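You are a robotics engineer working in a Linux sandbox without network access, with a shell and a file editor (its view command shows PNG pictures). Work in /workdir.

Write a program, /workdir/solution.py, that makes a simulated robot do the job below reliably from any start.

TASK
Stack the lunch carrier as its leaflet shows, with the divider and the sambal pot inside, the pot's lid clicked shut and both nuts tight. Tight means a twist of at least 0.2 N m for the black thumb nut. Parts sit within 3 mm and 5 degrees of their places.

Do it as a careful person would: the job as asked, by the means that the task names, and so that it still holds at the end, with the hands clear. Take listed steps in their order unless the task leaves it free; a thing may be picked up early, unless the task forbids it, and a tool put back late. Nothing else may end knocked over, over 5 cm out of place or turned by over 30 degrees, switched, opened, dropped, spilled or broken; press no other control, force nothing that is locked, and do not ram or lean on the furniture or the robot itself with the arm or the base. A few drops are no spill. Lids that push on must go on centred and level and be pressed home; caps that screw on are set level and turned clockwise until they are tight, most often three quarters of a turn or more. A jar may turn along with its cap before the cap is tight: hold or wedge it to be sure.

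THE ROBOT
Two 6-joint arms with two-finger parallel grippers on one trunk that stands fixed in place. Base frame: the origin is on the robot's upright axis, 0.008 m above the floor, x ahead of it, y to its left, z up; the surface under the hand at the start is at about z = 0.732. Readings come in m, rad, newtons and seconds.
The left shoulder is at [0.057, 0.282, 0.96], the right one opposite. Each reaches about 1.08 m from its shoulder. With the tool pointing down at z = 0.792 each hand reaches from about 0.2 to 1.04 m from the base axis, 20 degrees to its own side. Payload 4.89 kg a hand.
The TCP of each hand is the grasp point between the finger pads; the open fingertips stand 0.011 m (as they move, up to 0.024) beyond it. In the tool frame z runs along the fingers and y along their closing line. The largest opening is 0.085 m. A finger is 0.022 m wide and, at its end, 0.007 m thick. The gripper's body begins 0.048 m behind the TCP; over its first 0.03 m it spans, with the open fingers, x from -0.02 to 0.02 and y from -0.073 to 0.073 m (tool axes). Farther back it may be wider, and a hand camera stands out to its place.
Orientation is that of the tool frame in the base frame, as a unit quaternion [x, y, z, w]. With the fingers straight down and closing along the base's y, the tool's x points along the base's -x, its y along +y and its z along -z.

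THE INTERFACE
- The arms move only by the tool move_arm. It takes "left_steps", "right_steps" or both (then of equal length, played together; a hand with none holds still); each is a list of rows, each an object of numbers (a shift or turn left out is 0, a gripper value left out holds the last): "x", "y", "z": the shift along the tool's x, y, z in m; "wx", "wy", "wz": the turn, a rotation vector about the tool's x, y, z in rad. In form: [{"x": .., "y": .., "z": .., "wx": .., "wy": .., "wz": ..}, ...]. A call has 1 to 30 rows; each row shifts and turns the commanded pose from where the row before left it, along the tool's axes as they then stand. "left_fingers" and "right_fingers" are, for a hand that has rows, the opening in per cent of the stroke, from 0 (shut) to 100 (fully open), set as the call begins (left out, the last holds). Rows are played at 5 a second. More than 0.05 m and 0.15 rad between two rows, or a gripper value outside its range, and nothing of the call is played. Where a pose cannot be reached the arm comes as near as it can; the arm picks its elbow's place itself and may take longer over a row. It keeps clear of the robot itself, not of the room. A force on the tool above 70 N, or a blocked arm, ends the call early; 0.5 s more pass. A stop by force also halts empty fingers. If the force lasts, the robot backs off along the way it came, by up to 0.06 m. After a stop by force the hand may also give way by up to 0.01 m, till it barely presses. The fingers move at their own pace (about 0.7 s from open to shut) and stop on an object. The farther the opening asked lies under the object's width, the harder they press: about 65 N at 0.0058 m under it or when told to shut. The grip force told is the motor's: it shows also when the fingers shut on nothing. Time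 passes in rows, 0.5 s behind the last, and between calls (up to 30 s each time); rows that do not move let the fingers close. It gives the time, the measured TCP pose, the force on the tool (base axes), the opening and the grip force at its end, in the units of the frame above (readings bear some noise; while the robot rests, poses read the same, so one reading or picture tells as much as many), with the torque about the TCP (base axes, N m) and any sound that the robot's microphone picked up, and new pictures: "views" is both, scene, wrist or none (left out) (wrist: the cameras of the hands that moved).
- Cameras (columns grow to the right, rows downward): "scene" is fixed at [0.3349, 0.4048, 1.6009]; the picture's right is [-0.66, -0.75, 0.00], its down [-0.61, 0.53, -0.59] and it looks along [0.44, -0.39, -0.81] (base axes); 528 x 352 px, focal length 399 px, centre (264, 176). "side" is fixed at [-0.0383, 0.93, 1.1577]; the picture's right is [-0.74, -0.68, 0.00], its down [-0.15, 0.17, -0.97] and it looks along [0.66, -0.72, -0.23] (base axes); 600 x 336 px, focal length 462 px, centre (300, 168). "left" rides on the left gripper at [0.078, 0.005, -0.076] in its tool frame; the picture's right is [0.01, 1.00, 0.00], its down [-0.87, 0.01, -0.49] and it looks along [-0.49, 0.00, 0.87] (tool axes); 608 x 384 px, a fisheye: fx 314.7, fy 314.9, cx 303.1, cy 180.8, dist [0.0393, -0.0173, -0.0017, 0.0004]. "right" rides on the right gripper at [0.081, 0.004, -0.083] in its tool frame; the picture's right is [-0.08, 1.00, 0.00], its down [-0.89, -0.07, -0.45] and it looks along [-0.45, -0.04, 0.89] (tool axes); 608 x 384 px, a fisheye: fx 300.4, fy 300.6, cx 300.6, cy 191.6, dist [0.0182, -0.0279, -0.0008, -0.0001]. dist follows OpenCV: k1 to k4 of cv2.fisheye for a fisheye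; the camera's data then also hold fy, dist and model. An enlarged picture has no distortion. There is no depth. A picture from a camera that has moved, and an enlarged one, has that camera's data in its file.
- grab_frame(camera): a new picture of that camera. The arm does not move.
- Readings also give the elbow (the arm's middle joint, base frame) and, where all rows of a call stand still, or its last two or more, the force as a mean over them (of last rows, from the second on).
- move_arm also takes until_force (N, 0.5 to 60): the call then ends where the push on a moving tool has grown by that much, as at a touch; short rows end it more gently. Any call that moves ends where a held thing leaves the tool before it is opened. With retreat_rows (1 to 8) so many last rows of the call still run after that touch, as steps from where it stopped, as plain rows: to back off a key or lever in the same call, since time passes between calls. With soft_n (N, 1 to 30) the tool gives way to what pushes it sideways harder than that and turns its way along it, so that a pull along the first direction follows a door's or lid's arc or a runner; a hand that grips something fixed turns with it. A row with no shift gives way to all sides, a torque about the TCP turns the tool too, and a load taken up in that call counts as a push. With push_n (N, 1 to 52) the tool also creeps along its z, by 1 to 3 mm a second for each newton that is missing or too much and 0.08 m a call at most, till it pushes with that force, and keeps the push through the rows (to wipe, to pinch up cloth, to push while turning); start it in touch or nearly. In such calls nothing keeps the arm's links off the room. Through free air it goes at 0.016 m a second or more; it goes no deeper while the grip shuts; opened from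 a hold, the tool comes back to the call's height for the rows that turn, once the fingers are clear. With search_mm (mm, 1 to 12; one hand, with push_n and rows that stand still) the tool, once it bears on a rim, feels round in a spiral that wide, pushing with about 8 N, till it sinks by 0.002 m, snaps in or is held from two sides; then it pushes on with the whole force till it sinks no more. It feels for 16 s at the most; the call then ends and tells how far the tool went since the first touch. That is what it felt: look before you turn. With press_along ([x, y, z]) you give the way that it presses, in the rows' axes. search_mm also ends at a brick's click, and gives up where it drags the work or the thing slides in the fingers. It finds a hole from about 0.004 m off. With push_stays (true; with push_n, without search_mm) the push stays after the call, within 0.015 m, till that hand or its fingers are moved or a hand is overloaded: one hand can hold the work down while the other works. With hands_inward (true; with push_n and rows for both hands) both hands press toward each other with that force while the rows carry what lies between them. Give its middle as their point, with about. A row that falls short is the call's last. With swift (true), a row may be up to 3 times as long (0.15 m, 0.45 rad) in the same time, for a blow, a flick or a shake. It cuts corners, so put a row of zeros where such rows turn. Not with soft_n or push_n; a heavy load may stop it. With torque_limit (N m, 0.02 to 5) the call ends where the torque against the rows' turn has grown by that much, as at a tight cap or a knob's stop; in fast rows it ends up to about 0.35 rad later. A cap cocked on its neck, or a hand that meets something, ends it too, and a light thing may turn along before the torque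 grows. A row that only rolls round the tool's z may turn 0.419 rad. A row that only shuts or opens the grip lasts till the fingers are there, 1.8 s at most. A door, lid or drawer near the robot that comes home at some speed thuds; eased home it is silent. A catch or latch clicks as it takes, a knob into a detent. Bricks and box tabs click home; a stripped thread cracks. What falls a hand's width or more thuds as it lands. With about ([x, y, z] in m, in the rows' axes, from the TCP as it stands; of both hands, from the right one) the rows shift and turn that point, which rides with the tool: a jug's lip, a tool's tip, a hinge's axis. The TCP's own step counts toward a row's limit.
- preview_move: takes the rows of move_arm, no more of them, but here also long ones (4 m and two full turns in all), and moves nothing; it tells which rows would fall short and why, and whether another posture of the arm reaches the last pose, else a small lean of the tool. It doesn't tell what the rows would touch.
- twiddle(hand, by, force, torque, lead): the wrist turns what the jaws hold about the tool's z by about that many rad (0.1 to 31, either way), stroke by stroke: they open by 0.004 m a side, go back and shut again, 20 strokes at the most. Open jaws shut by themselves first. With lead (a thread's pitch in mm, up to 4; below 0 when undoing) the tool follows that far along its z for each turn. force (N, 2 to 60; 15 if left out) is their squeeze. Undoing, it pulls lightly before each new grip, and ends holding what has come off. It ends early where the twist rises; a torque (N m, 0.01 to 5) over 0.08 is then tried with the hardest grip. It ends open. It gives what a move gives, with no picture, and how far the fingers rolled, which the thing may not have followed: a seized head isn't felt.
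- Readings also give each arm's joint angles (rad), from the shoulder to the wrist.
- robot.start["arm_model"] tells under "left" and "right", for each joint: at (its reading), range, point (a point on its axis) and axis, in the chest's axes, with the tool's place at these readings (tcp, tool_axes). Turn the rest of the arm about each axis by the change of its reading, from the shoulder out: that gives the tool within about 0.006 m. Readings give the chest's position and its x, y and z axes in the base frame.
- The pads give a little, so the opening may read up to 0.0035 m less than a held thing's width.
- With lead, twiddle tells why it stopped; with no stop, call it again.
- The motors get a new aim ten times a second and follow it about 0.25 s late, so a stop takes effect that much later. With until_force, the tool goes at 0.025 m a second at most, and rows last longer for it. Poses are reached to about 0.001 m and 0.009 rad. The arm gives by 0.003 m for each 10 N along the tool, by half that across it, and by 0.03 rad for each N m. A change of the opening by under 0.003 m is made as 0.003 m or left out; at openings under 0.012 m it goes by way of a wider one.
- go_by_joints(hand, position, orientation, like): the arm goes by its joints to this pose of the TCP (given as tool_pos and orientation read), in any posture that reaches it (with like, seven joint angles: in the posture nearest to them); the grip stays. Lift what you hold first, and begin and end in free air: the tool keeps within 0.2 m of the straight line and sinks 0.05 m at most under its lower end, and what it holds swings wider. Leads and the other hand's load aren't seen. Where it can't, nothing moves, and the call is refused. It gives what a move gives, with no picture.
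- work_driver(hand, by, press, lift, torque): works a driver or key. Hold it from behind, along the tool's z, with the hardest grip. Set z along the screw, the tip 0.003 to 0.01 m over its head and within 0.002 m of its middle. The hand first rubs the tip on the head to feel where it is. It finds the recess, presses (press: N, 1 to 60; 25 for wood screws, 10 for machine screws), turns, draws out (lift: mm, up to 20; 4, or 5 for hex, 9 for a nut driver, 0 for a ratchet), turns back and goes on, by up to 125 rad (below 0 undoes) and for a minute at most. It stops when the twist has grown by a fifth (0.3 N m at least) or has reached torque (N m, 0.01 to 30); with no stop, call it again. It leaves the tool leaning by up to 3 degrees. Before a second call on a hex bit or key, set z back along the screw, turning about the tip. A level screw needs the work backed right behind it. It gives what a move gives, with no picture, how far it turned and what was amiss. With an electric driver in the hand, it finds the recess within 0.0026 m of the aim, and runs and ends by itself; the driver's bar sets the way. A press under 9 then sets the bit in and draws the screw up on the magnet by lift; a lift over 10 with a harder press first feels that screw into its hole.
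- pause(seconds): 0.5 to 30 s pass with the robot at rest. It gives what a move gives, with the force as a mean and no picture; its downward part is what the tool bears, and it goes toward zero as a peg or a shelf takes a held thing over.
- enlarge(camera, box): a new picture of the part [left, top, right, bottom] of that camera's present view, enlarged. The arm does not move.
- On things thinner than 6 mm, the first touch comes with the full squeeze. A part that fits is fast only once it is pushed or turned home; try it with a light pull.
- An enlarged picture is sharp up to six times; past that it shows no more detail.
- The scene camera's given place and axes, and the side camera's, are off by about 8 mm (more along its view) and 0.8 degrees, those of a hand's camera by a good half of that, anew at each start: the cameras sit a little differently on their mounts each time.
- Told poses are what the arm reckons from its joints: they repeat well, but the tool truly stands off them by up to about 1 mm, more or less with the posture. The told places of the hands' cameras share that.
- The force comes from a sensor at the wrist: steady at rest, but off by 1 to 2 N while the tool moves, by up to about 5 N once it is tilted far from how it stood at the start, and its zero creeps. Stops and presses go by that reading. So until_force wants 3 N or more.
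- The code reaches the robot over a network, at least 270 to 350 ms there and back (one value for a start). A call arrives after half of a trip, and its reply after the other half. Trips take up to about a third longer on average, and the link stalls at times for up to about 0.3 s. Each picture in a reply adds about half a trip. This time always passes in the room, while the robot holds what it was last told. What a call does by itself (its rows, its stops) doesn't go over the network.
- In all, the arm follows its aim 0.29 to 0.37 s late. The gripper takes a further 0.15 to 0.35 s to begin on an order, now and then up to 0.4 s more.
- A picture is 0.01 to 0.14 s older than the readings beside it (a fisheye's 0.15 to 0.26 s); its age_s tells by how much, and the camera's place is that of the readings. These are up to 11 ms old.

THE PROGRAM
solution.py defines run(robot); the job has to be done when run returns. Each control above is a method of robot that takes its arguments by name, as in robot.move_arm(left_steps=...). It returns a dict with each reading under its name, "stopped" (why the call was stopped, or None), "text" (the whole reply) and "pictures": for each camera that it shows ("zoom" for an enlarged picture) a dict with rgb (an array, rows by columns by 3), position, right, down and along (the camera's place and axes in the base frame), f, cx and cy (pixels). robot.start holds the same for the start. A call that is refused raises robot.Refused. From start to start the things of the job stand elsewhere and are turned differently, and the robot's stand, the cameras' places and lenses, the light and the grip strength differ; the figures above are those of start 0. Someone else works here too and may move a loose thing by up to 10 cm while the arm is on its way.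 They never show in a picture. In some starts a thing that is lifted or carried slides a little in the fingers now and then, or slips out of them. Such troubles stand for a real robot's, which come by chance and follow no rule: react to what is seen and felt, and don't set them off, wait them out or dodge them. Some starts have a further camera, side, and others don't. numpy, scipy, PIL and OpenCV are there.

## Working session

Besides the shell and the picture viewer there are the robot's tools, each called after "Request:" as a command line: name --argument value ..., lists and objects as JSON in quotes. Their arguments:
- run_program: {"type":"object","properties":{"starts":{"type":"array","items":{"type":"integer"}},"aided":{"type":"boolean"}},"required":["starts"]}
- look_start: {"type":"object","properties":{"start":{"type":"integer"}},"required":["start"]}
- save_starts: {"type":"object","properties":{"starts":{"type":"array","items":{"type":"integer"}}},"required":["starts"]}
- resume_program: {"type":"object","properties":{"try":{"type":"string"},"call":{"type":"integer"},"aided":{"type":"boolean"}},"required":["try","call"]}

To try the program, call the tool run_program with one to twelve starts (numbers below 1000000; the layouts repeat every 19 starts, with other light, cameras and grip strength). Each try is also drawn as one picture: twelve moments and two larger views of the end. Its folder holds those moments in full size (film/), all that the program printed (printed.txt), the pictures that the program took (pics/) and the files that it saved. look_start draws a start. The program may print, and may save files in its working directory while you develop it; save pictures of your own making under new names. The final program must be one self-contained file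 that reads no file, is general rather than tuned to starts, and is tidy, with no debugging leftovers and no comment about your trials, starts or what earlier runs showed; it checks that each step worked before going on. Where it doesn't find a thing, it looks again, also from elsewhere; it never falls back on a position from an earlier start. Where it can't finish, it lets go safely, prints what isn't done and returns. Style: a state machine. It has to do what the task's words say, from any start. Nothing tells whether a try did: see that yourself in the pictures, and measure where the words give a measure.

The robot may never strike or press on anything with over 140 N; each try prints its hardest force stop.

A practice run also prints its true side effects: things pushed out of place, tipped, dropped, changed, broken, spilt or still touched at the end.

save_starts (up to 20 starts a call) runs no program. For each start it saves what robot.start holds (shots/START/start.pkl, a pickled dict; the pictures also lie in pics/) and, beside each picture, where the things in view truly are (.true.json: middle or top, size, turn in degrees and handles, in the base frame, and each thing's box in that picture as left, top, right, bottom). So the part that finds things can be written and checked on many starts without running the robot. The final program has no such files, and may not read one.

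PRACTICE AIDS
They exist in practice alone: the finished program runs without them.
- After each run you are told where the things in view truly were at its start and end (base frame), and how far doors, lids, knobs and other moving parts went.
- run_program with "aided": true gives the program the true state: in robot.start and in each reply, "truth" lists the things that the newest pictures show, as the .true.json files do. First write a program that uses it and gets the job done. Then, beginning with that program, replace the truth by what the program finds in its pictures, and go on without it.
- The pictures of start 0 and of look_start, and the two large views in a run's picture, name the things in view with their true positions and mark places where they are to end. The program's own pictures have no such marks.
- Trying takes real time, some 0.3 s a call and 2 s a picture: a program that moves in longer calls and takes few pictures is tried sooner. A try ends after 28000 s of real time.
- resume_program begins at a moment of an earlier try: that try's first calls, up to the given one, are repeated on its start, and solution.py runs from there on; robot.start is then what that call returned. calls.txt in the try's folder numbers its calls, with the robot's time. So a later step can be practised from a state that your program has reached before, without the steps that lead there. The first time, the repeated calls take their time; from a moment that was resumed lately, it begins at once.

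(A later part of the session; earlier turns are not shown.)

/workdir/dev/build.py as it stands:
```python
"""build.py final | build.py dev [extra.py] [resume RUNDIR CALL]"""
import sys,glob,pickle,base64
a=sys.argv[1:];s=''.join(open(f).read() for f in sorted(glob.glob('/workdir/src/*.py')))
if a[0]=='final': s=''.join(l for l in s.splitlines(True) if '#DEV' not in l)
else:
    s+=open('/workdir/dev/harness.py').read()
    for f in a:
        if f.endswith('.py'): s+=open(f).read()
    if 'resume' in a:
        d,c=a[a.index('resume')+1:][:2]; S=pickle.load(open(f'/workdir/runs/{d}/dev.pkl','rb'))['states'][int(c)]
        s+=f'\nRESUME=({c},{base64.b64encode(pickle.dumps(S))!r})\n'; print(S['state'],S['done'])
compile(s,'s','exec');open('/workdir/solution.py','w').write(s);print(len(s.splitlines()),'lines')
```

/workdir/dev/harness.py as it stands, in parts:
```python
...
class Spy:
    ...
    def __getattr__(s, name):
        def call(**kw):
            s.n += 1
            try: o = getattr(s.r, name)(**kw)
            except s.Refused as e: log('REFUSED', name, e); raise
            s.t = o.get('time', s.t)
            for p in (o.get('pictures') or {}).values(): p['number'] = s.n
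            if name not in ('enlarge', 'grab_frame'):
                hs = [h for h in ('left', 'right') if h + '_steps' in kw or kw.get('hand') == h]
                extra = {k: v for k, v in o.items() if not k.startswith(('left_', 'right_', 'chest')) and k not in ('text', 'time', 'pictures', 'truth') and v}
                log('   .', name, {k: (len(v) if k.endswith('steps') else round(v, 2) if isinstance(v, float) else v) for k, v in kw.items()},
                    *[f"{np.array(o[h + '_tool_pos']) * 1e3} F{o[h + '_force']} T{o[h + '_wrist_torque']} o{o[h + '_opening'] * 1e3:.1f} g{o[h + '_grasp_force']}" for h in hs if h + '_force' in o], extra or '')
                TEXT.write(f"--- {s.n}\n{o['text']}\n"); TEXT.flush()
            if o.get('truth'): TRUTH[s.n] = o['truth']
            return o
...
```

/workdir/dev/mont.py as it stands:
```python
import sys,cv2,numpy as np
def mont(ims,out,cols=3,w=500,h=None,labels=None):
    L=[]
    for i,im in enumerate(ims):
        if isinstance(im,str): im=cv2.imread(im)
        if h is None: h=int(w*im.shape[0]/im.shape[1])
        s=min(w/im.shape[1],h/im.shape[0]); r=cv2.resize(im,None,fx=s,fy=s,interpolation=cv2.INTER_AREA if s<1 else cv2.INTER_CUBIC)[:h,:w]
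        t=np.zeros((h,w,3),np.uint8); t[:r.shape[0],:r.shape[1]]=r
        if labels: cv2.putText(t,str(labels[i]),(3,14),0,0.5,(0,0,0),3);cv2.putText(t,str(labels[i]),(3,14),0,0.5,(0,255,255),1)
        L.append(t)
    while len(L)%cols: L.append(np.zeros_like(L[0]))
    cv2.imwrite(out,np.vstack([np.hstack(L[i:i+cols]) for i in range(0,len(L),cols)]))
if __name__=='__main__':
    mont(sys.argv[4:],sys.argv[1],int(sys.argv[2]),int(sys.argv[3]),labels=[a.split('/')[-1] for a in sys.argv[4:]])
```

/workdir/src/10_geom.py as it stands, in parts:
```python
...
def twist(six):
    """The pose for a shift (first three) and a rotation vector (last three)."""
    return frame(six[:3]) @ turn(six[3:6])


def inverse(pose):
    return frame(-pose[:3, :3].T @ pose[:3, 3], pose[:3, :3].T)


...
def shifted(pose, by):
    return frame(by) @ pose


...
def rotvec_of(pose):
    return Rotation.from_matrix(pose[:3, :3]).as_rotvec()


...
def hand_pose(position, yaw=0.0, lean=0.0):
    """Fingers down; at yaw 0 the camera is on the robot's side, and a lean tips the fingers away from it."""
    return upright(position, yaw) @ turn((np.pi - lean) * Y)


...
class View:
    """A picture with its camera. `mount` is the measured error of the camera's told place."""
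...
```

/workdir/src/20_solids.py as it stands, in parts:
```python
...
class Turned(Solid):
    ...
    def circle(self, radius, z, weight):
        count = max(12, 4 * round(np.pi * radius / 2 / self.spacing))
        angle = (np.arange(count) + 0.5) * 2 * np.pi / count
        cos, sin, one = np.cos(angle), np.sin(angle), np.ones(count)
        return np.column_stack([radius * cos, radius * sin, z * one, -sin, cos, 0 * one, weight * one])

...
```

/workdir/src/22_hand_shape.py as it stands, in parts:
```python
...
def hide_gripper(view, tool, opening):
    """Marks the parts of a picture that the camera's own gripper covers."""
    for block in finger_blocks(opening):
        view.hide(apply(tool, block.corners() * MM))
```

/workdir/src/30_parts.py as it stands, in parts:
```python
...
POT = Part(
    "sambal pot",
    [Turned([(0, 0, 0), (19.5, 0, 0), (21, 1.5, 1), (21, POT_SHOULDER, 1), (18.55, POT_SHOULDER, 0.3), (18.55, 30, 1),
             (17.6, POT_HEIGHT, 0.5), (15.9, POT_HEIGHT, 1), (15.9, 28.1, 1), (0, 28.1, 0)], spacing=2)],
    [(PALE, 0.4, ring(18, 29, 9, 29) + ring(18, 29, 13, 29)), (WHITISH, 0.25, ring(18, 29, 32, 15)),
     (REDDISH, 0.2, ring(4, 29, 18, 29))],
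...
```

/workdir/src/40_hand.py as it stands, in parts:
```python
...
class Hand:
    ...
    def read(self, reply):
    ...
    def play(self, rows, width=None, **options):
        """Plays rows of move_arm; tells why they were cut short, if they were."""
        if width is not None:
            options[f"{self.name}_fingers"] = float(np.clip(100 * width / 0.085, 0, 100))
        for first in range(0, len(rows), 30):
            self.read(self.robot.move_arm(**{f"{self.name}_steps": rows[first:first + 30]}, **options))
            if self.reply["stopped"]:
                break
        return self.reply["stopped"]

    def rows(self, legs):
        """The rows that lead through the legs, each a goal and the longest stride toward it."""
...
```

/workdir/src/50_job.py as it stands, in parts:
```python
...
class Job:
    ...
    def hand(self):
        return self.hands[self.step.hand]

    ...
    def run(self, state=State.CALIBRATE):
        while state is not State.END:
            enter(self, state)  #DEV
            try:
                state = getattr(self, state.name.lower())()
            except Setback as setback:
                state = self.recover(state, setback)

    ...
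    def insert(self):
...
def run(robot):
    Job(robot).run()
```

```bash
cd /workdir && cat > dev/show.py <<'E'
"""show.py out size cols RUN:N[.v] ... overlays of notes"""
import sys,pickle,glob,cv2,numpy as np
sys.path.insert(0,'/workdir/dev');from mont import mont
size,cols=int(sys.argv[1]),int(sys.argv[2]);ims=[];L=[]
for a in sys.argv[3:]:
    if ':' in a: run,a=a.split(':'); run=glob.glob(f'/workdir/runs/{int(run.split("_")[0]):03d}_*start{run.split("_")[1]}')[0]; N=pickle.load(open(run+'/dev.pkl','rb'))['notes']
    full=a.endswith('f');a=a.rstrip('f');n=N[int(a.split('.')[0])]
    for i,(num,pose,rec,px) in enumerate(n['views']):
        if '.' in a and str(i) not in a.split('.')[1]: continue
        im=cv2.imread(glob.glob(f'{run}/pics/{num:03d}_*.png')[0]);im=(255*(im/255)**.75).astype(np.uint8)
        lo,hi=(px.min(0)-15,px.max(0)+15) if len(px) and not full else (np.zeros(2),np.array([608,608.]))
        k=size/max(hi-lo);im=cv2.warpAffine(im,np.array([[k,0,-k*lo[0]],[0,k,-k*lo[1]]],float),(size,size),flags=cv2.INTER_CUBIC)
        for p in (px-lo)*k: cv2.circle(im,(int(p[0]*16),int(p[1]*16)),11,(0,255,0),-1,cv2.LINE_AA,4)
        ims.append(im);L.append(f"{a} {n['tag']} {n['match']:.2f}")
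mont(ims,'/tmp/v/a.png',cols,size,labels=L)
E
sed -n '/FIND_CARRIER/,$p' runs/008_start17/log.txt | cut -c1-210 | sed 's/move_arm //; s/_steps//; s/_fingers/f/; s/the force on the tool.*//'; ls runs/008_start17/pics | tail -3
```

```text
[36 65s] ===== FIND_CARRIER divider cpu 7
[37 72s]    . {'right': 6} [686.1 -41.8 995. ] F[-0.1, 0.0, -0.2] T[-0.03, 0.0, 0.02] o85.1 g0.1 {"right joints allow a turn about the tool's z of": [2.618, -3.316]}
[39 75s]    . {'right': 5} [685.1  58.5 994.6] F[-0.5, 0.0, -0.3] T[-0.01, -0.07, 0.01] o85.1 g0.1 {"right joints allow a turn about the tool's z of": [2.443, -3.491]}
[40 75s] N0 carrier m 0.78 [715.19   8.21 745.67] yaw 73.29 tilt 0.00 sc 1.0600
[40 75s] stock yellow tin [([0.544, 0.286, 0.756], np.float64(0.5))]
[40 75s] stock red tin [([0.77, 0.254, 0.756], np.float64(0.67))]
[40 75s] stock green lid [([0.726, -0.21, 0.756], np.float64(0.86)), ([0.872, -0.148, 0.746], np.float64(0.44)), ([0.902, -0.108, 0.746], np.float64(0.41))]
[40 75s] stock handle [([0.618, -0.238, 0.756], np.float64(0.65)), ([0.7, -0.358, 0.756], np.float64(0.43)), ([0.796, -0.264, 0.756], np.float64(0.41)), ([0.858, -0.118, 0.746], np.float64(0.41))]
[40 75s] stock divider [([0.744, -0.35, 0.756], np.float64(0.72))]
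[40 75s] stock sambal pot [([0.504, -0.09, 0.746], np.float64(0.7))]
[40 75s] stock orange lid [([0.526, -0.286, 0.756], np.float64(0.91)), ([1.0, -0.2, 0.756], np.float64(0.46)), ([0.992, -0.1, 0.746], np.float64(0.45)), ([0.536, 0.194, 0.746], np.float64(0.45)), ([0.744, -0.18
[40 75s] stock thumb nut [([0.618, -0.354, 0.756], np.float64(0.91)), ([0.46, -0.33, 0.746], np.float64(0.86)), ([0.86, -0.126, 0.756], np.float64(0.73)), ([0.864, 0.024, 0.756], np.float64(0.6)), ([0.864, -0.1
[40 75s] ===== FIND_PART divider cpu 22
[41 91s]    . {'right': 1, 'rightf': 21.51} [685.1  58.3 994.7] F[-0.4, 0.0, 0.0] T[-0.01, -0.05, 0.0] o18.0 g0.0 {"right joints allow a turn about the tool's z of": [2.443, -3.491]}
[42 95s]    . {'right': 12} [ 784.4 -296.1  908.8] F[0.3, 0.0, 0.2] T[-0.02, 0.04, 0.01] o18.0 g0.0 {"right joints allow a turn about the tool's z of": [2.967, -2.967]}
[44 97s]    . {'right': 5} [ 752.8 -413.3  899.8] F[-0.1, 0.3, 0.3] T[-0.07, 0.0, 0.02] o18.0 g0.1 {"right joints allow a turn about the tool's z of": [3.142, -2.793]}
[45 97s] N1 part m 0.90 [ 741.89 -350.3   757.41] yaw 90.40 tilt 0.00  likeness=0.84
[45 97s] ===== PICK divider cpu 23
[46 100s]    . {'right': 4} [ 774.  -350.   853.1] F[0.0, -0.3, -0.1] T[0.02, 0.0, 0.02] o18.0 g0.1 {"right joints allow a turn about the tool's z of": [3.142, -2.967]}
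[47 100s] N2 near m 0.93 [ 741.83 -350.33  757.42] yaw 90.39 tilt 0.00  cost=0.16 moved=[-0.06 -0.03  0.01]
[48 103s]    . {'right': 9, 'until_force': 4.0} [ 774.2 -349.7  808.4] F[-0.6, 0.1, 0.2] T[-0.03, -0.07, 0.02] o18.0 g0.0 {"right joints allow a turn about the tool's z of": [3.142, -2.967]}
[49 105s]    . {'right': 1, 'rightf': 0.0} [ 774.1 -349.8  808.4] F[-0.5, 0.1, 0.2] T[-0.03, -0.05, 0.03] o3.2 g72.8 {"right joints allow a turn about the tool's z of": [3.142, -2.967]}
[50 107s]    . {'right': 7} [ 773.8 -349.6  853.9] F[-0.2, 0.2, -0.3] T[-0.04, -0.03, -0.01] o3.2 g73.3 {"right joints allow a turn about the tool's z of": [3.142, -2.967]}
[51 107s] N3 load m 0.97 [ 741.2  -349.45  800.79] yaw 90.05 tilt 0.42  d=[ 0.7   0.44  1.89 -0.94 -7.29  5.99]
[51 107s] ===== CARRY divider cpu 23
[51 107s] seat 0.01 0.00
[52 112s]    . {'right': 11} [ 698.4 -102.4  975.7] F[-0.5, 0.0, -0.2] T[-0.01, -0.07, 0.01] o3.2 g73.3 {"right joints allow a turn about the tool's z of": [2.443, -3.491]}
[54 115s]    . {'right': 11} [721.4   0.7 999.3] F[-0.3, 0.2, 0.2] T[-0.05, -0.04, 0.02] o3.2 g73.4 {"right joints allow a turn about the tool's z of": [2.269, -3.665]}
[55 115s] N4 stack m 0.75 [715.48   8.25 745.27] yaw 73.32 tilt 0.00 
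[55 115s] seat 0.01 0.00
[55 115s] ===== ALIGN divider cpu 24
[56 115s] N5 load m 0.97 [690.    10.52 946.55] yaw 73.08 tilt 0.33  d=[-0.37  0.22  0.06 -0.15  5.09  1.14]
[57 118s]    . {'right': 1} [ 746.2   -1.4 1009.8] F[-0.1, -0.2, 0.0] T[0.01, -0.03, 0.01] o3.2 g73.4 {"right joints allow a turn about the tool's z of": [2.269, -3.665]}
[58 121s]    . {'right': 12} [747.2  -2.  869. ] F[-0.4, 0.4, 0.3] T[-0.08, -0.06, 0.02] o3.2 g73.3 {"right joints allow a turn about the tool's z of": [2.269, -3.665]}
[59 121s] N6 load m 0.96 [716.1    7.69 815.18] yaw 73.60 tilt 0.52  d=[ 0.38 -0.07  0.64  0.94 -6.41 -1.  ]
[59 121s] N7 host m 0.76 [715.47   8.26 745.21] yaw 73.28 tilt 0.00  moved=[-0.02  0.02 -0.06]
[59 121s] N8 host1 m 0.81 [715.42   8.36 745.21] yaw 73.19 tilt 0.00  moved=[-0.05  0.09 -0.  ]
[59 121s] ===== INSERT divider cpu 24
[60 124s]    . {'right': 4} [747.2  -1.9 862.8] F[0.1, 0.3, 0.4] T[-0.06, 0.02, 0.0] o3.2 g73.6 {"right joints allow a turn about the tool's z of": [2.269, -3.665]}
[60 124s] before insert [-0.37 -0.47  0.33 -2.94  2.43 -2.6 ]
[61 129s]    . {'right': 23, 'until_force': 4.0} [746.7  -1.3 802. ] F[0.0, 0.2, 0.6] T[-0.03, -0.04, 0.02] o3.2 g73.1 {'stopped': "stopped in row 22 (right hand): 
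[61 129s] inserted True -0.05
[62 129s] N9 seated m 0.00 [715.31   8.37 748.34] yaw 73.13 tilt 0.22 
[62 129s] ===== RELEASE divider cpu 25
[63 132s]    . {'right': 1, 'rightf': 16.47} [746.6  -1.3 802.1] F[-0.3, -0.1, 0.4] T[0.0, -0.04, 0.01] o14.0 g0.1 {"right joints allow a turn about the tool's z of": [2.269, -3.665]}
[64 133s]    . {'right': 4} [747.3  -0.8 830.1] F[0.1, 0.2, -0.5] T[-0.04, 0.02, -0.01] o14.0 g0.1 {"right joints allow a turn about the tool's z of": [2.269, -3.665]}
[64 133s] ===== CHECK divider cpu 25
[65 136s]    . {'right': 9} [738.9  54.4 991.5] F[0.1, -0.1, -0.1] T[0.0, 0.02, 0.01] o14.0 g0.1 {"right joints allow a turn about the tool's z of": [2.269, -3.665]}
[67 139s]    . {'right': 5} [706.2 -54.9 991.5] F[-0.1, 0.6, -0.1] T[-0.08, -0.01, 0.0] o14.0 g0.1 {"right joints allow a turn about the tool's z of": [2.443, -3.665]}
[68 139s] N10 stack m 0.73 [715.32   8.18 745.5 ] yaw 73.39 tilt 0.00 
[68 139s] N11 check m 0.86 [713.34   8.73 748.77] yaw 73.40 tilt 0.35  d=[-0.05  2.05  0.09 -6.09 -1.03  2.13]
[68 139s] ===== FIND_PART yellow tin cpu 25
[69 143s]    . {'right': 10} [ 458.9 -459.6 1047.6] F[0.0, 0.3, -0.3] T[-0.06, 0.03, 0.0] o14.0 g0.1 {"right joints allow a turn about the tool's z of": [3.491, -2.618]}
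[70 145s]    . {'left': 1, 'leftf': 22.14} [ 459.7  460.2 1050.4] F[-0.3, 0.1, -0.2] T[-0.02, -0.04, -0.02] o19.3 g0.1 {"left joints allow a turn about the tool's z of": [2.618, -3.491]}
[71 148s]    . {'left': 7} [543.1 282.9 919.7] F[0.5, 0.2, 0.3] T[-0.04, 0.08, 0.0] o19.3 g0.0 {"left joints allow a turn about the tool's z of": [2.967, -2.967]}
[73 150s]    . {'left': 5} [579.8 175.7 900.8] F[0.2, -0.1, -0.2] T[0.01, 0.05, -0.02] o19.3 g0.0 {"left joints allow a turn about the tool's z of": [3.142, -2.793]}
[74 150s] N12 part m 0.81 [550.98 285.12 751.83] yaw 20.98 tilt 6.82  likeness=0.55
[74 150s] ===== PICK yellow tin cpu 27
[75 155s]    . {'left': 6} [561.5 227.  862.9] F[0.2, -0.5, -0.2] T[0.06, 0.02, 0.0] o19.3 g0.1 {"left joints allow a turn about the tool's z of": [3.491, -2.443]}
[76 155s] N13 near m 0.72 [550.88 284.9  751.85] yaw 20.99 tilt 6.82  cost=0.11 moved=[-0.1  -0.22  0.02]
[77 158s]    . {'left': 10, 'until_force': 4.0} [566.2 224.6 818.5] F[0.2, 0.2, 0.4] T[-0.03, 0.04, -0.01] o19.3 g0.0 {"left joints allow a turn about the tool's z of": [3.491, -2.443]}
[78 160s]    . {'left': 1, 'leftf': 0.0} [566.3 224.9 819.2] F[-0.6, -1.0, 3.9] T[0.29, 0.25, 0.09] o4.9 g75.8 {"left joints allow a turn about the tool's z of": [3.491, -2.443]}
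[79 162s]    . {'left': 7} [566.4 224.9 863.3] F[0.0, 0.3, -2.4] T[-0.17, -0.02, -0.02] o4.9 g76.4 {"left joints allow a turn about the tool's z of": [3.491, -2.443]}
[80 162s] N14 load m 0.77 [553.02 282.24 793.48] yaw 20.97 tilt 8.59  d=[-0.36 -0.04 -0.21 35.88 -4.13 -0.82]
[80 162s] ===== CARRY yellow tin cpu 27
[80 162s] seat 0.10 0.00
[81 167s]    . {'left': 10} [625.5  43.9 982.1] F[-0.2, 0.4, -2.1] T[-0.1, -0.18, -0.02] o4.9 g76.0 {"left joints allow a turn about the tool's z of": [4.712, -1.396]}
[83 169s]    . {'left': 6} [ 723.5    4.8 1031.5] F[0.7, -0.4, -2.1] T[0.0, -0.04, -0.02] o4.9 g75.7 {"left joints allow a turn about the tool's z of": [4.712, -1.396]}
[84 169s] N15 stack m 0.79 [714.75   8.01 745.85] yaw 73.17 tilt 0.00 
[84 169s] seat 0.10 0.00
[84 169s] ===== ALIGN yellow tin cpu 28
[85 169s] N16 load m 0.79 [661.3   23.71 967.5 ] yaw 73.34 tilt 0.37  d=[ 0.19  0.14 -0.27  4.91  2.82  0.19]
[86 173s]    . {'left': 6} [ 773.4   -9.1 1021.4] F[-0.4, -0.3, -1.5] T[0.0, -0.19, 0.0] o4.9 g76.3 {"left joints allow a turn about the tool's z of": [4.712, -1.396]}
[87 176s]    . {'left': 6} [777.4 -10.4 973.5] F[-0.2, -0.1, -1.9] T[-0.05, -0.16, 0.0] o4.9 g76.2 {"left joints allow a turn about the tool's z of": [4.712, -1.396]}
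[88 176s] N17 load m 0.70 [715.18   9.04 910.72] yaw 73.39 tilt 0.34  d=[-0.33 -0.45 -0.57  1.28 -2.44 -1.09]
[88 176s] N18 host m 0.79 [714.84   8.18 746.06] yaw 73.08 tilt 0.00  moved=[0.08 0.17 0.21]
[88 176s] N19 host1 m 0.84 [715.06   8.46 746.06] yaw 73.10 tilt 0.00  moved=[0.22 0.28 0.  ]
[88 176s] ===== INSERT yellow tin cpu 30
[89 179s]    . {'left': 4} [776.7 -11.4 965.9] F[0.4, -0.3, -1.9] T[-0.02, -0.08, 0.0] o4.9 g76.1 {"left joints allow a turn about the tool's z of": [4.712, -1.396]}
[89 179s] before insert [ 0.41  0.12  0.01  1.19 -4.51 -4.55]
[90 186s]    . {'left': 30, 'until_force': 4.0} [777.  -12.1 862.2] F[0.0, -0.1, -1.4] T[0.0, -0.12, 0.02] o4.9 g76.2 {'stopped': "stopped in row 30 (left hand): 
[90 186s] inserted True 0.07
[91 186s] N20 seated m 0.00 [715.03   7.19 799.13] yaw 72.84 tilt 0.38 
[91 186s] ===== RELEASE yellow tin cpu 30
[92 188s]    . {'left': 1, 'leftf': 16.47} [777.1 -12.1 862.4] F[0.4, -0.5, 0.6] T[0.06, 0.06, 0.01] o14.0 g0.1 {"left joints allow a turn about the tool's z of": [4.712, -1.396]}
[93 190s]    . {'left': 4} [778.3 -12.6 893.3] F[0.0, -0.5, -0.5] T[0.07, 0.0, -0.03] o14.0 g0.1 {"left joints allow a turn about the tool's z of": [4.712, -1.396]}
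[93 190s] ===== CHECK yellow tin cpu 30
[94 192s]    . {'left': 7} [ 812.7   20.  1013.3] F[0.1, 0.1, -0.3] T[-0.02, 0.02, -0.01] o14.0 g0.0 {"left joints allow a turn about the tool's z of": [4.538, -1.396]}
[96 195s]    . {'left': 5} [ 716.9    5.6 1032.9] F[0.8, -0.1, 0.4] T[0.02, 0.11, -0.02] o14.0 g0.1 {"left joints allow a turn about the tool's z of": [4.712, -1.396]}
[97 195s] N21 stack m 0.60 [714.86   7.34 745.56] yaw 72.93 tilt 0.00 
[97 195s] N22 check m 0.78 [714.79   7.01 798.66] yaw 73.09 tilt 0.25  d=[-0.34 -0.03  0.11 -3.16  3.1   0.19]
[97 195s] ===== FIND_PART sambal pot cpu 31
[98 200s]    . {'left': 11} [ 459.5  459.5 1049.5] F[0.0, -0.6, 0.7] T[0.09, -0.02, -0.01] o14.0 g0.1 {"left joints allow a turn about the tool's z of": [2.618, -3.491]}
[99 202s]    . {'right': 1, 'rightf': 70.02} [ 459.  -459.6 1047.6] F[-0.2, -0.2, 0.1] T[0.02, -0.02, 0.01] o59.6 g0.1 {"right joints allow a turn about the tool's z of": [3.491, -2.618]}
[100 205s]    . {'right': 10} [ 513.4 -153.1  883.8] F[-0.1, -0.2, -0.1] T[0.03, -0.01, 0.0] o59.6 g0.1 {"right joints allow a turn about the tool's z of": [2.793, -3.316]}
[102 207s]    . {'right': 5} [513.4 -38.4 883.7] F[-0.1, -0.1, -0.2] T[0.01, -0.02, 0.02] o59.6 g0.0 {"right joints allow a turn about the tool's z of": [2.443, -3.491]}
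[103 207s] N23 part m 0.84 [504.59 -89.51 745.66] yaw 0.17 tilt 0.00  likeness=0.80
[103 207s] ===== PICK sambal pot cpu 32
[104 225s]    . {'right': 4} [504.1 -89.7 825.6] F[0.0, 0.2, -0.2] T[-0.05, 0.01, 0.01] o59.6 g0.1 {"right joints allow a turn about the tool's z of": [2.618, -3.316]}
[105 225s] N24 near m 0.83 [504.57 -89.54 745.37] yaw 0.17 tilt 0.00  cost=0.60 moved=[-0.02 -0.03 -0.29]
[106 229s]    . {'right': 10, 'until_force': 4.0} [504.8 -89.6 779.4] F[0.1, -0.3, 0.3] T[0.04, 0.03, 0.02] o59.6 g0.1 {"right joints allow a turn about the tool's z of": [2.618, -3.316]}
[107 231s]    . {'right': 1, 'rightf': 0.0} [504.9 -89.8 780.6] F[-0.7, -0.1, 3.3] T[-0.04, -0.04, 0.01] o36.7 g70.2 {"right joints allow a turn about the tool's z of": [2.618, -3.316], 'h
[108 234s]    . {'right': 7} [504.9 -89.8 824.3] F[-0.1, 0.2, -0.8] T[-0.04, -0.01, 0.0] o36.7 g70.1 {"right joints allow a turn about the tool's z of": [2.618, -3.316]}
[109 234s] N25 load m 0.39 [505.12 -91.38 788.69] yaw 0.21 tilt 2.21  d=[  0.45  -2.77   0.41 -26.46 -28.17  -1.17]
[109 234s] SETBACK the sambal pot isn't in the fingers
[109 234s] ===== GIVE_UP sambal pot cpu 47
129_zoom.png
133_zoom.json
133_zoom.png
```

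```bash
cd /workdir && sed -n '/^--- 107/,/^--- 108/p' runs/008_start17/text.txt | cut -c1-300 | grep -v "^left\|^chest\|^truth" | head -20; ls runs/008_start17/pics | grep png | tr '\n' ' '; sed -n '1,12p' runs/008_start17/calls.txt | cut -c1-150; for s in 3 10; do grep -E "N[0-9]+ |insert|SETB" runs/008_start$s/log.txt | cut -c1-150; done
```

```text
--- 107
time: 231.4
right_tool_pos: [0.5049, -0.0898, 0.7806]
right_orientation: [-0.001, 1.0, 0.0, -0.001]
right_force: [-0.7, -0.1, 3.3]
right_mean force: [-0.32, 0.02, 1.89]
right_wrist_torque: [-0.04, -0.04, 0.01]
right_opening: 0.0367
right_grasp_force: 70.2
right_joint angles: [0.394, 0.49, 0.0, 2.0, 2.489, 1.571, 0.393]
right_elbow: [0.2419, -0.3371, 1.335]
right joints allow a turn about the tool's z of: [2.618, -3.316]
heard: crack
--- 108
000_left.png 000_right.png 000_scene.png 000_side.png 003_left.png 006_left.png 008_left.png 011_left.png 012_zoom.png 014_zoom.png 017_zoom.png 020_zoom.png 022_zoom.png 026_right.png 029_right.png 031_right.png 034_right.png 035_zoom.png 037_zoom.png 040_zoom.png 043_zoom.png 045_zoom.png 048_zoom.png 050_zoom.png 054_zoom.png 057_zoom.png 059_zoom.png 064_zoom.png 067_zoom.png 069_zoom.png 070_zoom.png 074_zoom.png 078_zoom.png 083_zoom.png 085_zoom.png 090_zoom.png 092_zoom.png 095_zoom.png 099_zoom.png 102_zoom.png 104_zoom.png 105_zoom.png 109_zoom.png 113_zoom.png 117_zoom.png 119_zoom.png 124_zoom.png 126_zoom.png 129_zoom.png 133_zoom.png 1 2.0 s move_arm
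2 4.1 s move_arm
3 4.4 s grab_frame
4 7.2 s move_arm
5 7.5 s grab_frame
6 10.7 s move_arm
7 11.1 s grab_frame
8 13.4 s move_arm
9 13.8 s grab_frame
10 14.3 s enlarge
11 16.6 s move_arm
12 17.0 s enlarge
[40 75s] N0 carrier m 0.75 [694.69  30.11 735.61] yaw 118.89 tilt 0.00 sc 1.0021
[45 98s] N1 part m 0.87 [ 770.74 -344.45  746.53] yaw 97.76 tilt 0.00  likeness=0.62
[47 101s] N2 near m 0.94 [ 770.4  -344.5   746.58] yaw 97.74 tilt 0.00  cost=0.33 moved=[-0.33 -0.05  0.05]
[51 109s] N3 load m 0.95 [ 772.53 -344.35  794.6 ] yaw 97.47 tilt 3.21  d=[  0.32  -0.01  -1.58   1.66 -56.05   4.31]
[55 118s] N4 stack m 0.76 [694.45  30.1  735.61] yaw 118.89 tilt 0.00 
[56 118s] N5 load m 0.95 [659.04  81.47 951.23] yaw 118.99 tilt 0.69  d=[-0.56 -0.14  1.14  0.05 13.11 -4.06]
[59 124s] N6 load m 1.00 [696.83  31.51 798.  ] yaw 118.98 tilt 1.18  d=[-2.07  0.21  4.88 -0.83 22.42 -0.03]
[59 124s] SETBACK the divider has slid in the fingers
[60 124s] N7 load m 1.00 [696.83  31.47 798.13] yaw 118.94 tilt 1.19  d=[-0.02 -0.01 -0.13  0.12  0.16  0.57]
[63 131s] N8 load m 0.99 [694.67  30.85 802.95] yaw 118.96 tilt 0.19  d=[-0.06  0.13 -0.3  -0.4  -1.16 -0.52]
[63 131s] N9 host m 0.75 [694.45  30.11 735.62] yaw 118.90 tilt 0.00  moved=[0.   0.01 0.02]
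[63 131s] N10 host1 m 0.72 [694.51  30.15 735.62] yaw 118.96 tilt 0.00  moved=[0.06 0.03 0.  ]
[64 134s] before insert [ 0.22 -0.15  0.05 -8.79  4.06 -1.4 ]
[65 136s] inserted True 46.32
[66 136s] N11 seated m 0.00 [695.09  30.03 785.05] yaw 118.85 tilt 0.20 
[67 139s] SETBACK the divider was stopped 46 mm over its seat
[71 145s] N12 stack m 0.75 [693.27  29.51 735.58] yaw 119.16 tilt 0.00 
[72 145s] N13 load m 0.93 [650.27  77.96 954.33] yaw 118.89 tilt 15.02  d=[ -5.07  -0.12  -0.83  -0.63 264.02  -0.72]
[75 152s] N14 load m 1.00 [700.74  33.94 807.57] yaw 119.26 tilt 15.30  d=[   4.9    -0.01    1.62   -0.44 -267.74   -1.  ]
[75 152s] SETBACK the divider has slid in the fingers
[76 152s] N15 load m 1.00 [701.25  34.2  806.87] yaw 119.23 tilt 14.94  d=[-0.49 -0.02  0.85  0.01  6.27  0.55]
[79 159s] N16 load m 1.00 [692.84  29.49 800.75] yaw 119.28 tilt 2.27  d=[-0.48 -0.08  1.19  1.12 41.38 -0.02]
[79 159s] SETBACK the divider has slid in the fingers
[40 72s] N0 carrier m 0.76 [747.47 -46.24 742.07] yaw 52.95 tilt 0.00 sc 0.9214
[45 94s] N1 part m 0.92 [ 916.43 -369.19  751.92] yaw 81.15 tilt 0.00  likeness=0.80
[47 97s] N2 near m 0.97 [ 915.58 -369.07  751.97] yaw 81.14 tilt 0.00  cost=0.32 moved=[-0.85  0.11  0.06]
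[51 104s] N3 load m 0.98 [ 916.39 -369.61  797.06] yaw 81.27 tilt 1.40  d=[-2.18 -0.49 -0.6  -0.8  24.45 -2.1 ]
[55 113s] N4 stack m 0.77 [747.5  -45.76 742.4 ] yaw 52.90 tilt 0.00 
[56 113s] N5 load m 0.99 [794.3  -11.62 945.43] yaw 52.79 tilt 0.66  d=[ 0.19  0.09 -1.92 -0.17 16.33  1.58]
[59 118s] N6 load m 0.95 [749.35 -46.57 804.17] yaw 52.75 tilt 0.52  d=[-0.33  0.07  0.68  1.3  -2.64 -0.38]
[59 118s] N7 host m 0.76 [747.55 -45.76 742.25] yaw 52.91 tilt 0.00  moved=[ 0.05 -0.   -0.15]
[59 118s] N8 host1 m 0.78 [747.68 -45.76 742.25] yaw 52.96 tilt 0.00  moved=[ 0.13  0.   -0.  ]
[60 121s] before insert [-0.81  0.17 -0.24  3.08  1.46  4.39]
[61 126s] inserted True 5.22
[62 126s] N9 seated m 0.00 [747.91 -45.22 749.82] yaw 53.19 tilt 0.28 
[63 130s] SETBACK the divider was stopped 5 mm over its seat
[67 135s] N10 stack m 0.76 [747.77 -45.53 742.44] yaw 52.82 tilt 0.00 
[68 135s] N11 load m 0.98 [ 725.35 -102.54  944.97] yaw 53.25 tilt 0.34  d=[ 0.03  0.13  0.31 -1.94 -3.51  0.5 ]
[71 141s] N12 load m 0.93 [751.2  -46.72 799.61] yaw 52.92 tilt 0.55  d=[-2.56 -0.4   5.28 -2.99  6.08 -1.18]
[71 141s] SETBACK the divider has slid in the fingers
[72 141s] N13 load m 0.94 [752.99 -48.27 802.54] yaw 52.77 tilt 7.39  d=[   4.48   -0.03    1.51    0.49 -133.67    2.96]
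[75 148s] N14 load m 0.96 [746.18 -43.09 801.28] yaw 53.07 tilt 10.20  d=[ -6.3    0.45  -0.77   3.06 181.14  -5.99]
[75 148s] SETBACK the divider has slid in the fingers
[76 148s] N15 load m 0.97 [747.71 -44.45 805.85] yaw 52.84 tilt 2.77  d=[   4.98   -0.09   -0.74   -0.3  -129.84    4.02]
[79 154s] N16 load m 0.96 [749.15 -46.31 801.76] yaw 52.83 tilt 0.75  d=[-1.34 -0.1   2.24  0.9  16.16 -0.5 ]
[79 154s] SETBACK the divider has slid in the fingers
```

```bash
cd /workdir && cat > dev/runs.py <<'E'
import glob,pickle,json,cv2,os
def rundir(r): return glob.glob(f'/workdir/runs/{int(r.split("_")[0]):03d}_*start{r.split("_")[1]}')[0] if '_' in r else glob.glob(f'/workdir/runs/{int(r):03d}_*')[0]
def picfile(run,num):
    calls=[int(l.split()[0]) for l in open(run+'/calls.txt') if l.split()[-1] in('enlarge','grab_frame')]
    files=sorted((f for f in glob.glob(run+'/pics/*.png') if '/000_' not in f),key=lambda f:int(os.path.basename(f).split('_')[0]))
    return files[calls.index(num)-len(calls)]
def devdata(run): return pickle.load(open(run+'/dev.pkl','rb'))
E
python - <<'E'
p='dev/show.py';s=open(p).read()
s=s.replace("from mont import mont","from mont import mont;from runs import *")
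a=s.index("run=glob.glob");b=s.index("; N=pickle")
s=s[:a]+"run=rundir(run)"+s[b:]
s=s.replace("glob.glob(f'{run}/pics/{num:03d}_*.png')[0]","picfile(run,num)")
open(p,'w').write(s)
p='dev/harness.py';s=open(p).read()
s=s.replace("('left_', 'right_', 'chest')","('left', 'right', 'chest')")
open(p,'w').write(s)
E
cat >> dev/lib.py <<'E'
from runs import *
def log(*a,**k): pass
note=log
def noteviews(run,n):
    V=[]
    for num,pose,rec,_ in n['views']:
        f=picfile(run,num);p=json.load(open(f[:-3]+'json'));p['rgb']=cv2.imread(f)[...,::-1]
        v=View(p);v.pose=pose;hide_gripper(v,rec[1],rec[2]);v.tool=rec[1];v.opening=rec[2];V.append(v)
    return V
E
python dev/show.py 450 4 8_3:3f 5f 6f 13f 8_10:6f 9f 8_17:17f 25f
```

```text
(no output)
```

View /tmp/v/a.png

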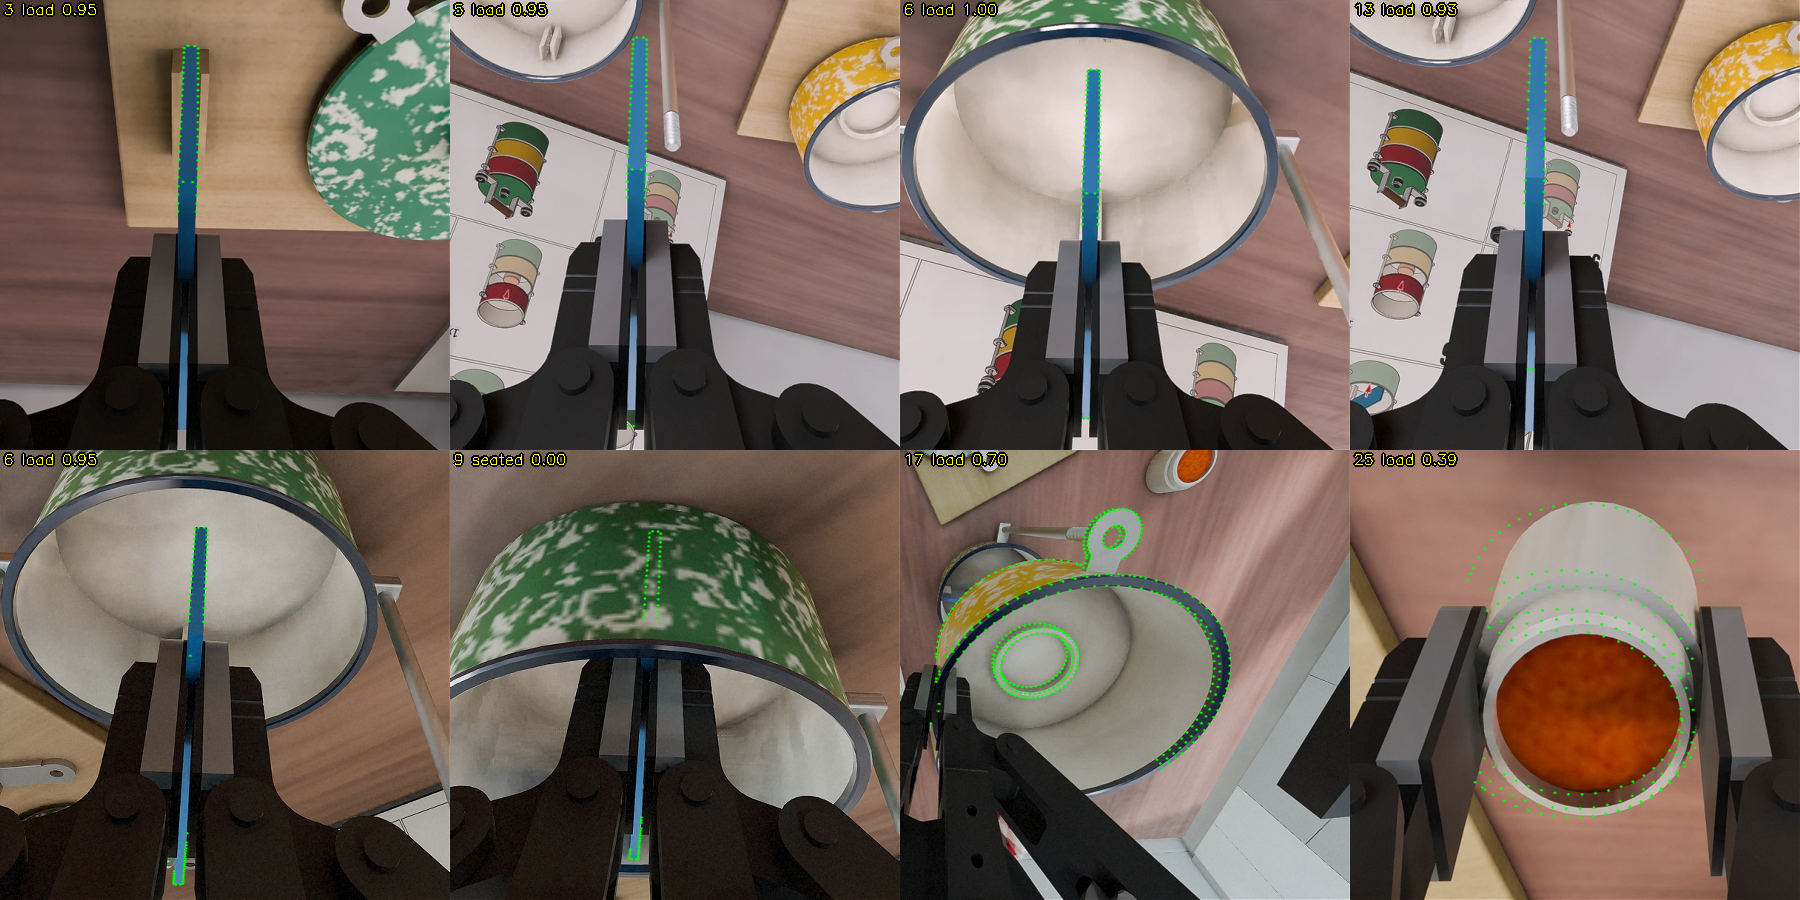

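```bash
cd /workdir
cat > /tmp/x.py <<'E'
def EXPERIMENT(job,state):
    h=job.hands['right']; rng=np.random.default_rng(1); aim=h.pose.copy(); R=[]
    def go(tag,legs,rest=2,**kw):
        nonlocal aim
        h.pose=aim; h.play(h.rows(legs)+[{}]*rest,**kw); aim=legs[-1][0]
        R.append((tag,np.r_[(h.pose[:3,3]-aim[:3,3]),aim[:3,:3]@rotvec_of(inverse(aim)@h.pose)]*1e3))
    for k in range(8):
        P=hand_pose((.75,.03,1.06),.7)
        go('far',[(shifted(P,[*rng.normal(0,.05,2),0]),.04)])
        go('over',[(P,.04)],rest=0)
        go('hover',[(shifted(P,-.04*Z),.015)])
        Q=shifted(P,-.04*Z)@twist(rng.normal(0,1,6)*[.0008,.0008,.0003,.005,.005,.005])
        if k%2: go('pre',[(shifted(Q,-.003*Z),.03),(shifted(Q,-.007*Z),.03)])
        else: go('preB',[(shifted(Q,.006*Z),.03),(shifted(Q,-.007*Z),.03)])
        go('in1',[(shifted(Q,-.013*Z),.0021)],rest=0,until_force=4.)
        go('in2',[(shifted(Q,-.02*Z),.0036)],rest=0,until_force=4.)
        go('in3',[(shifted(Q,-.04*Z),.0051)],rest=0,until_force=4.)
        go('up',[(Q,.008)])
    for t,e in R: log('E',t,e)
E
python dev/build.py dev /tmp/x.py
```

```text
1522 lines
```

Request:
run_program --starts '[0]' --aided true

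```text
start 0: the program ran to its end; ended at 118 s after 64 calls; force stops 0; side effects: none; picture: runs/009_start0/film.png
truly, at the start (base frame, m): green tin middle [0.782, 0.053, 0.82], turned -163.0 degrees; blue divider middle [0.999, -0.291, 0.762], turned 117.0 degrees; yellow tin middle [0.63, 0.248, 0.77], turned -141.0 degrees; sambal pot middle [0.684, -0.034, 0.747], turned -163.0 degrees; red tin middle [0.842, 0.27, 0.77], turned -117.0 degrees; green lid middle [0.959, -0.171, 0.754], turned -59.0 degrees; carrying handle middle [0.862, -0.191, 0.768], turned 123.0 degrees; orange lid middle [0.812, -0.226, 0.747], turned 141.0 degrees; black thumb nut middle [0.86, -0.267, 0.749], turned -28.0 degrees; black thumb nut middle [0.73, -0.378, 0.739], turned 11.0 degrees; tin board middle [0.777, 0.281, 0.737], turned -93.0 degrees; lid board middle [0.916, -0.217, 0.743], turned -69.0 degrees; checked tea towel middle [0.735, 0.608, 0.754], its own corners [[0.698, 0.675, 0.733], [0.813, 0.686, 0.733], [0.746, 0.548, 0.733], [0.605, 0.562, 0.733]], 21% lying open
truly, at the end (base frame, m): green tin middle [0.782, 0.053, 0.82], turned -163.0 degrees; blue divider middle [0.999, -0.291, 0.762], turned 117.0 degrees; yellow tin middle [0.63, 0.248, 0.77], turned -141.0 degrees; sambal pot middle [0.684, -0.034, 0.747], turned -163.0 degrees; red tin middle [0.842, 0.27, 0.77], turned -117.0 degrees; green lid middle [0.959, -0.171, 0.754], turned -59.0 degrees; carrying handle middle [0.862, -0.191, 0.768], turned 123.0 degrees; orange lid middle [0.812, -0.226, 0.747], turned 141.0 degrees; black thumb nut middle [0.86, -0.267, 0.749], turned -28.0 degrees; black thumb nut middle [0.73, -0.378, 0.739], turned 11.0 degrees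; tin board middle [0.777, 0.281, 0.737], turned -93.0 degrees; lid board middle [0.916, -0.217, 0.743], turned -69.0 degrees; lunch carrier leaflet middle [1.103, 0.123, 0.865], turned -78.0 degrees; checked tea towel middle [0.735, 0.608, 0.754], its own corners [[0.698, 0.675, 0.733], [0.813, 0.686, 0.733], [0.746, 0.548, 0.733], [0.605, 0.562, 0.733]], 21% lying open
```

```bash
cd /workdir && grep "] E" runs/009_start0/log.txt | cut -d' ' -f4- | head -48
```

```text
far [ -2.48  -7.58  -3.2    3.25  -3.07 -19.2 ]
over [ -3.7   -6.9   -2.8    5.13  -2.38 -19.2 ]
hover [ -3.8   -6.8   -2.2    3.25  -3.07 -19.2 ]
preB [ -3.87  -6.93  -2.33   3.26   0.42 -16.29]
in1 [ -3.77  -6.83  -2.53   3.26   0.42 -16.29]
in2 [ -3.97  -7.13  -2.63   3.26   0.42 -16.29]
in3 [ -3.47  -7.03  -2.63   3.26   0.42 -16.29]
up [ -3.97  -7.03  -2.33   3.26   0.42 -16.29]
far [ -3.43  -7.51  -2.     3.25  -3.07 -19.2 ]
over [ -3.5   -6.7   -2.9    5.13  -2.38 -19.2 ]
hover [ -3.8   -6.8   -1.8    3.25  -3.07 -19.2 ]
pre [ -3.5   -7.02  -2.02   1.08  -1.74 -16.2 ]
in1 [ -3.7   -7.12  -2.02   1.08  -1.74 -16.2 ]
in2 [ -3.7   -7.12  -2.32   1.08  -1.74 -16.2 ]
in3 [ -3.5   -6.82  -2.32   1.08  -1.74 -16.2 ]
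up [ -3.6   -7.22  -2.12   1.08  -1.74 -16.2 ]
far [ -4.59  -7.38  -1.8    3.25  -3.07 -19.2 ]
over [ -4.2   -6.6   -1.9    3.25  -3.07 -19.2 ]
hover [ -4.    -6.6   -2.1    3.25  -3.07 -19.2 ]
preB [ -3.41  -7.05  -1.5    0.5   -4.67 -14.16]
in1 [ -3.21  -6.85  -1.5    0.5   -4.67 -14.16]
in2 [ -3.41  -6.95  -1.7    0.5   -4.67 -14.16]
in3 [ -3.41  -6.85  -1.7    0.5   -4.67 -14.16]
up [ -4.11  -7.15  -1.5    1.18  -6.55 -14.16]
far [ -6.04  -4.25  -2.1    0.69  -1.88 -19.2 ]
over [ -4.7  -6.4  -1.7  -0.    0.  -19.2]
hover [ -3.8   -7.3   -1.2    0.69  -1.88 -19.2 ]
pre [ -3.82  -6.93  -1.44   1.79  -3.19 -15.87]
in1 [ -3.52  -6.83  -1.84   1.79  -3.19 -15.87]
in2 [ -4.02  -6.93  -1.34   1.79  -3.19 -15.87]
in3 [ -3.62  -6.73  -1.34   1.79  -3.19 -15.87]
up [ -4.02  -7.03  -1.44   1.79  -3.19 -15.87]
far [ -0.92 -18.54  -6.     2.06  -5.63 -19.2 ]
over [ -2.8  -19.4   -6.9    3.25  -3.07 -19.2 ]
hover [ -2.7  -18.9   -6.2    2.06  -5.63 -19.2 ]
preB [ -3.16 -19.07  -6.15   1.69  -3.15 -18.67]
in1 [ -2.56 -18.87  -6.05   1.69  -3.15 -18.67]
in2 [ -2.86 -18.57  -5.95   1.69  -3.15 -18.67]
in3 [ -2.66 -18.67  -6.25   1.69  -3.15 -18.67]
up [ -2.86 -18.67  -5.85   1.69  -3.15 -18.67]
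far [ -4.03 -17.44  -6.3    2.74  -7.51 -19.2 ]
over [ -3.   -18.3   -5.7    2.06  -5.63 -19.2 ]
hover [ -3.   -18.4   -6.     2.06  -5.63 -19.2 ]
pre [ -2.83 -18.26  -5.83   2.55  -5.46 -21.73]
in1 [ -2.93 -18.36  -5.83   2.55  -5.46 -21.73]
in2 [ -2.73 -18.26  -5.93   2.55  -5.46 -21.73]
in3 [ -2.83 -18.56  -5.73   2.55  -5.46 -21.73]
up [ -3.03 -18.56  -5.43   2.55  -5.46 -21.73]
```

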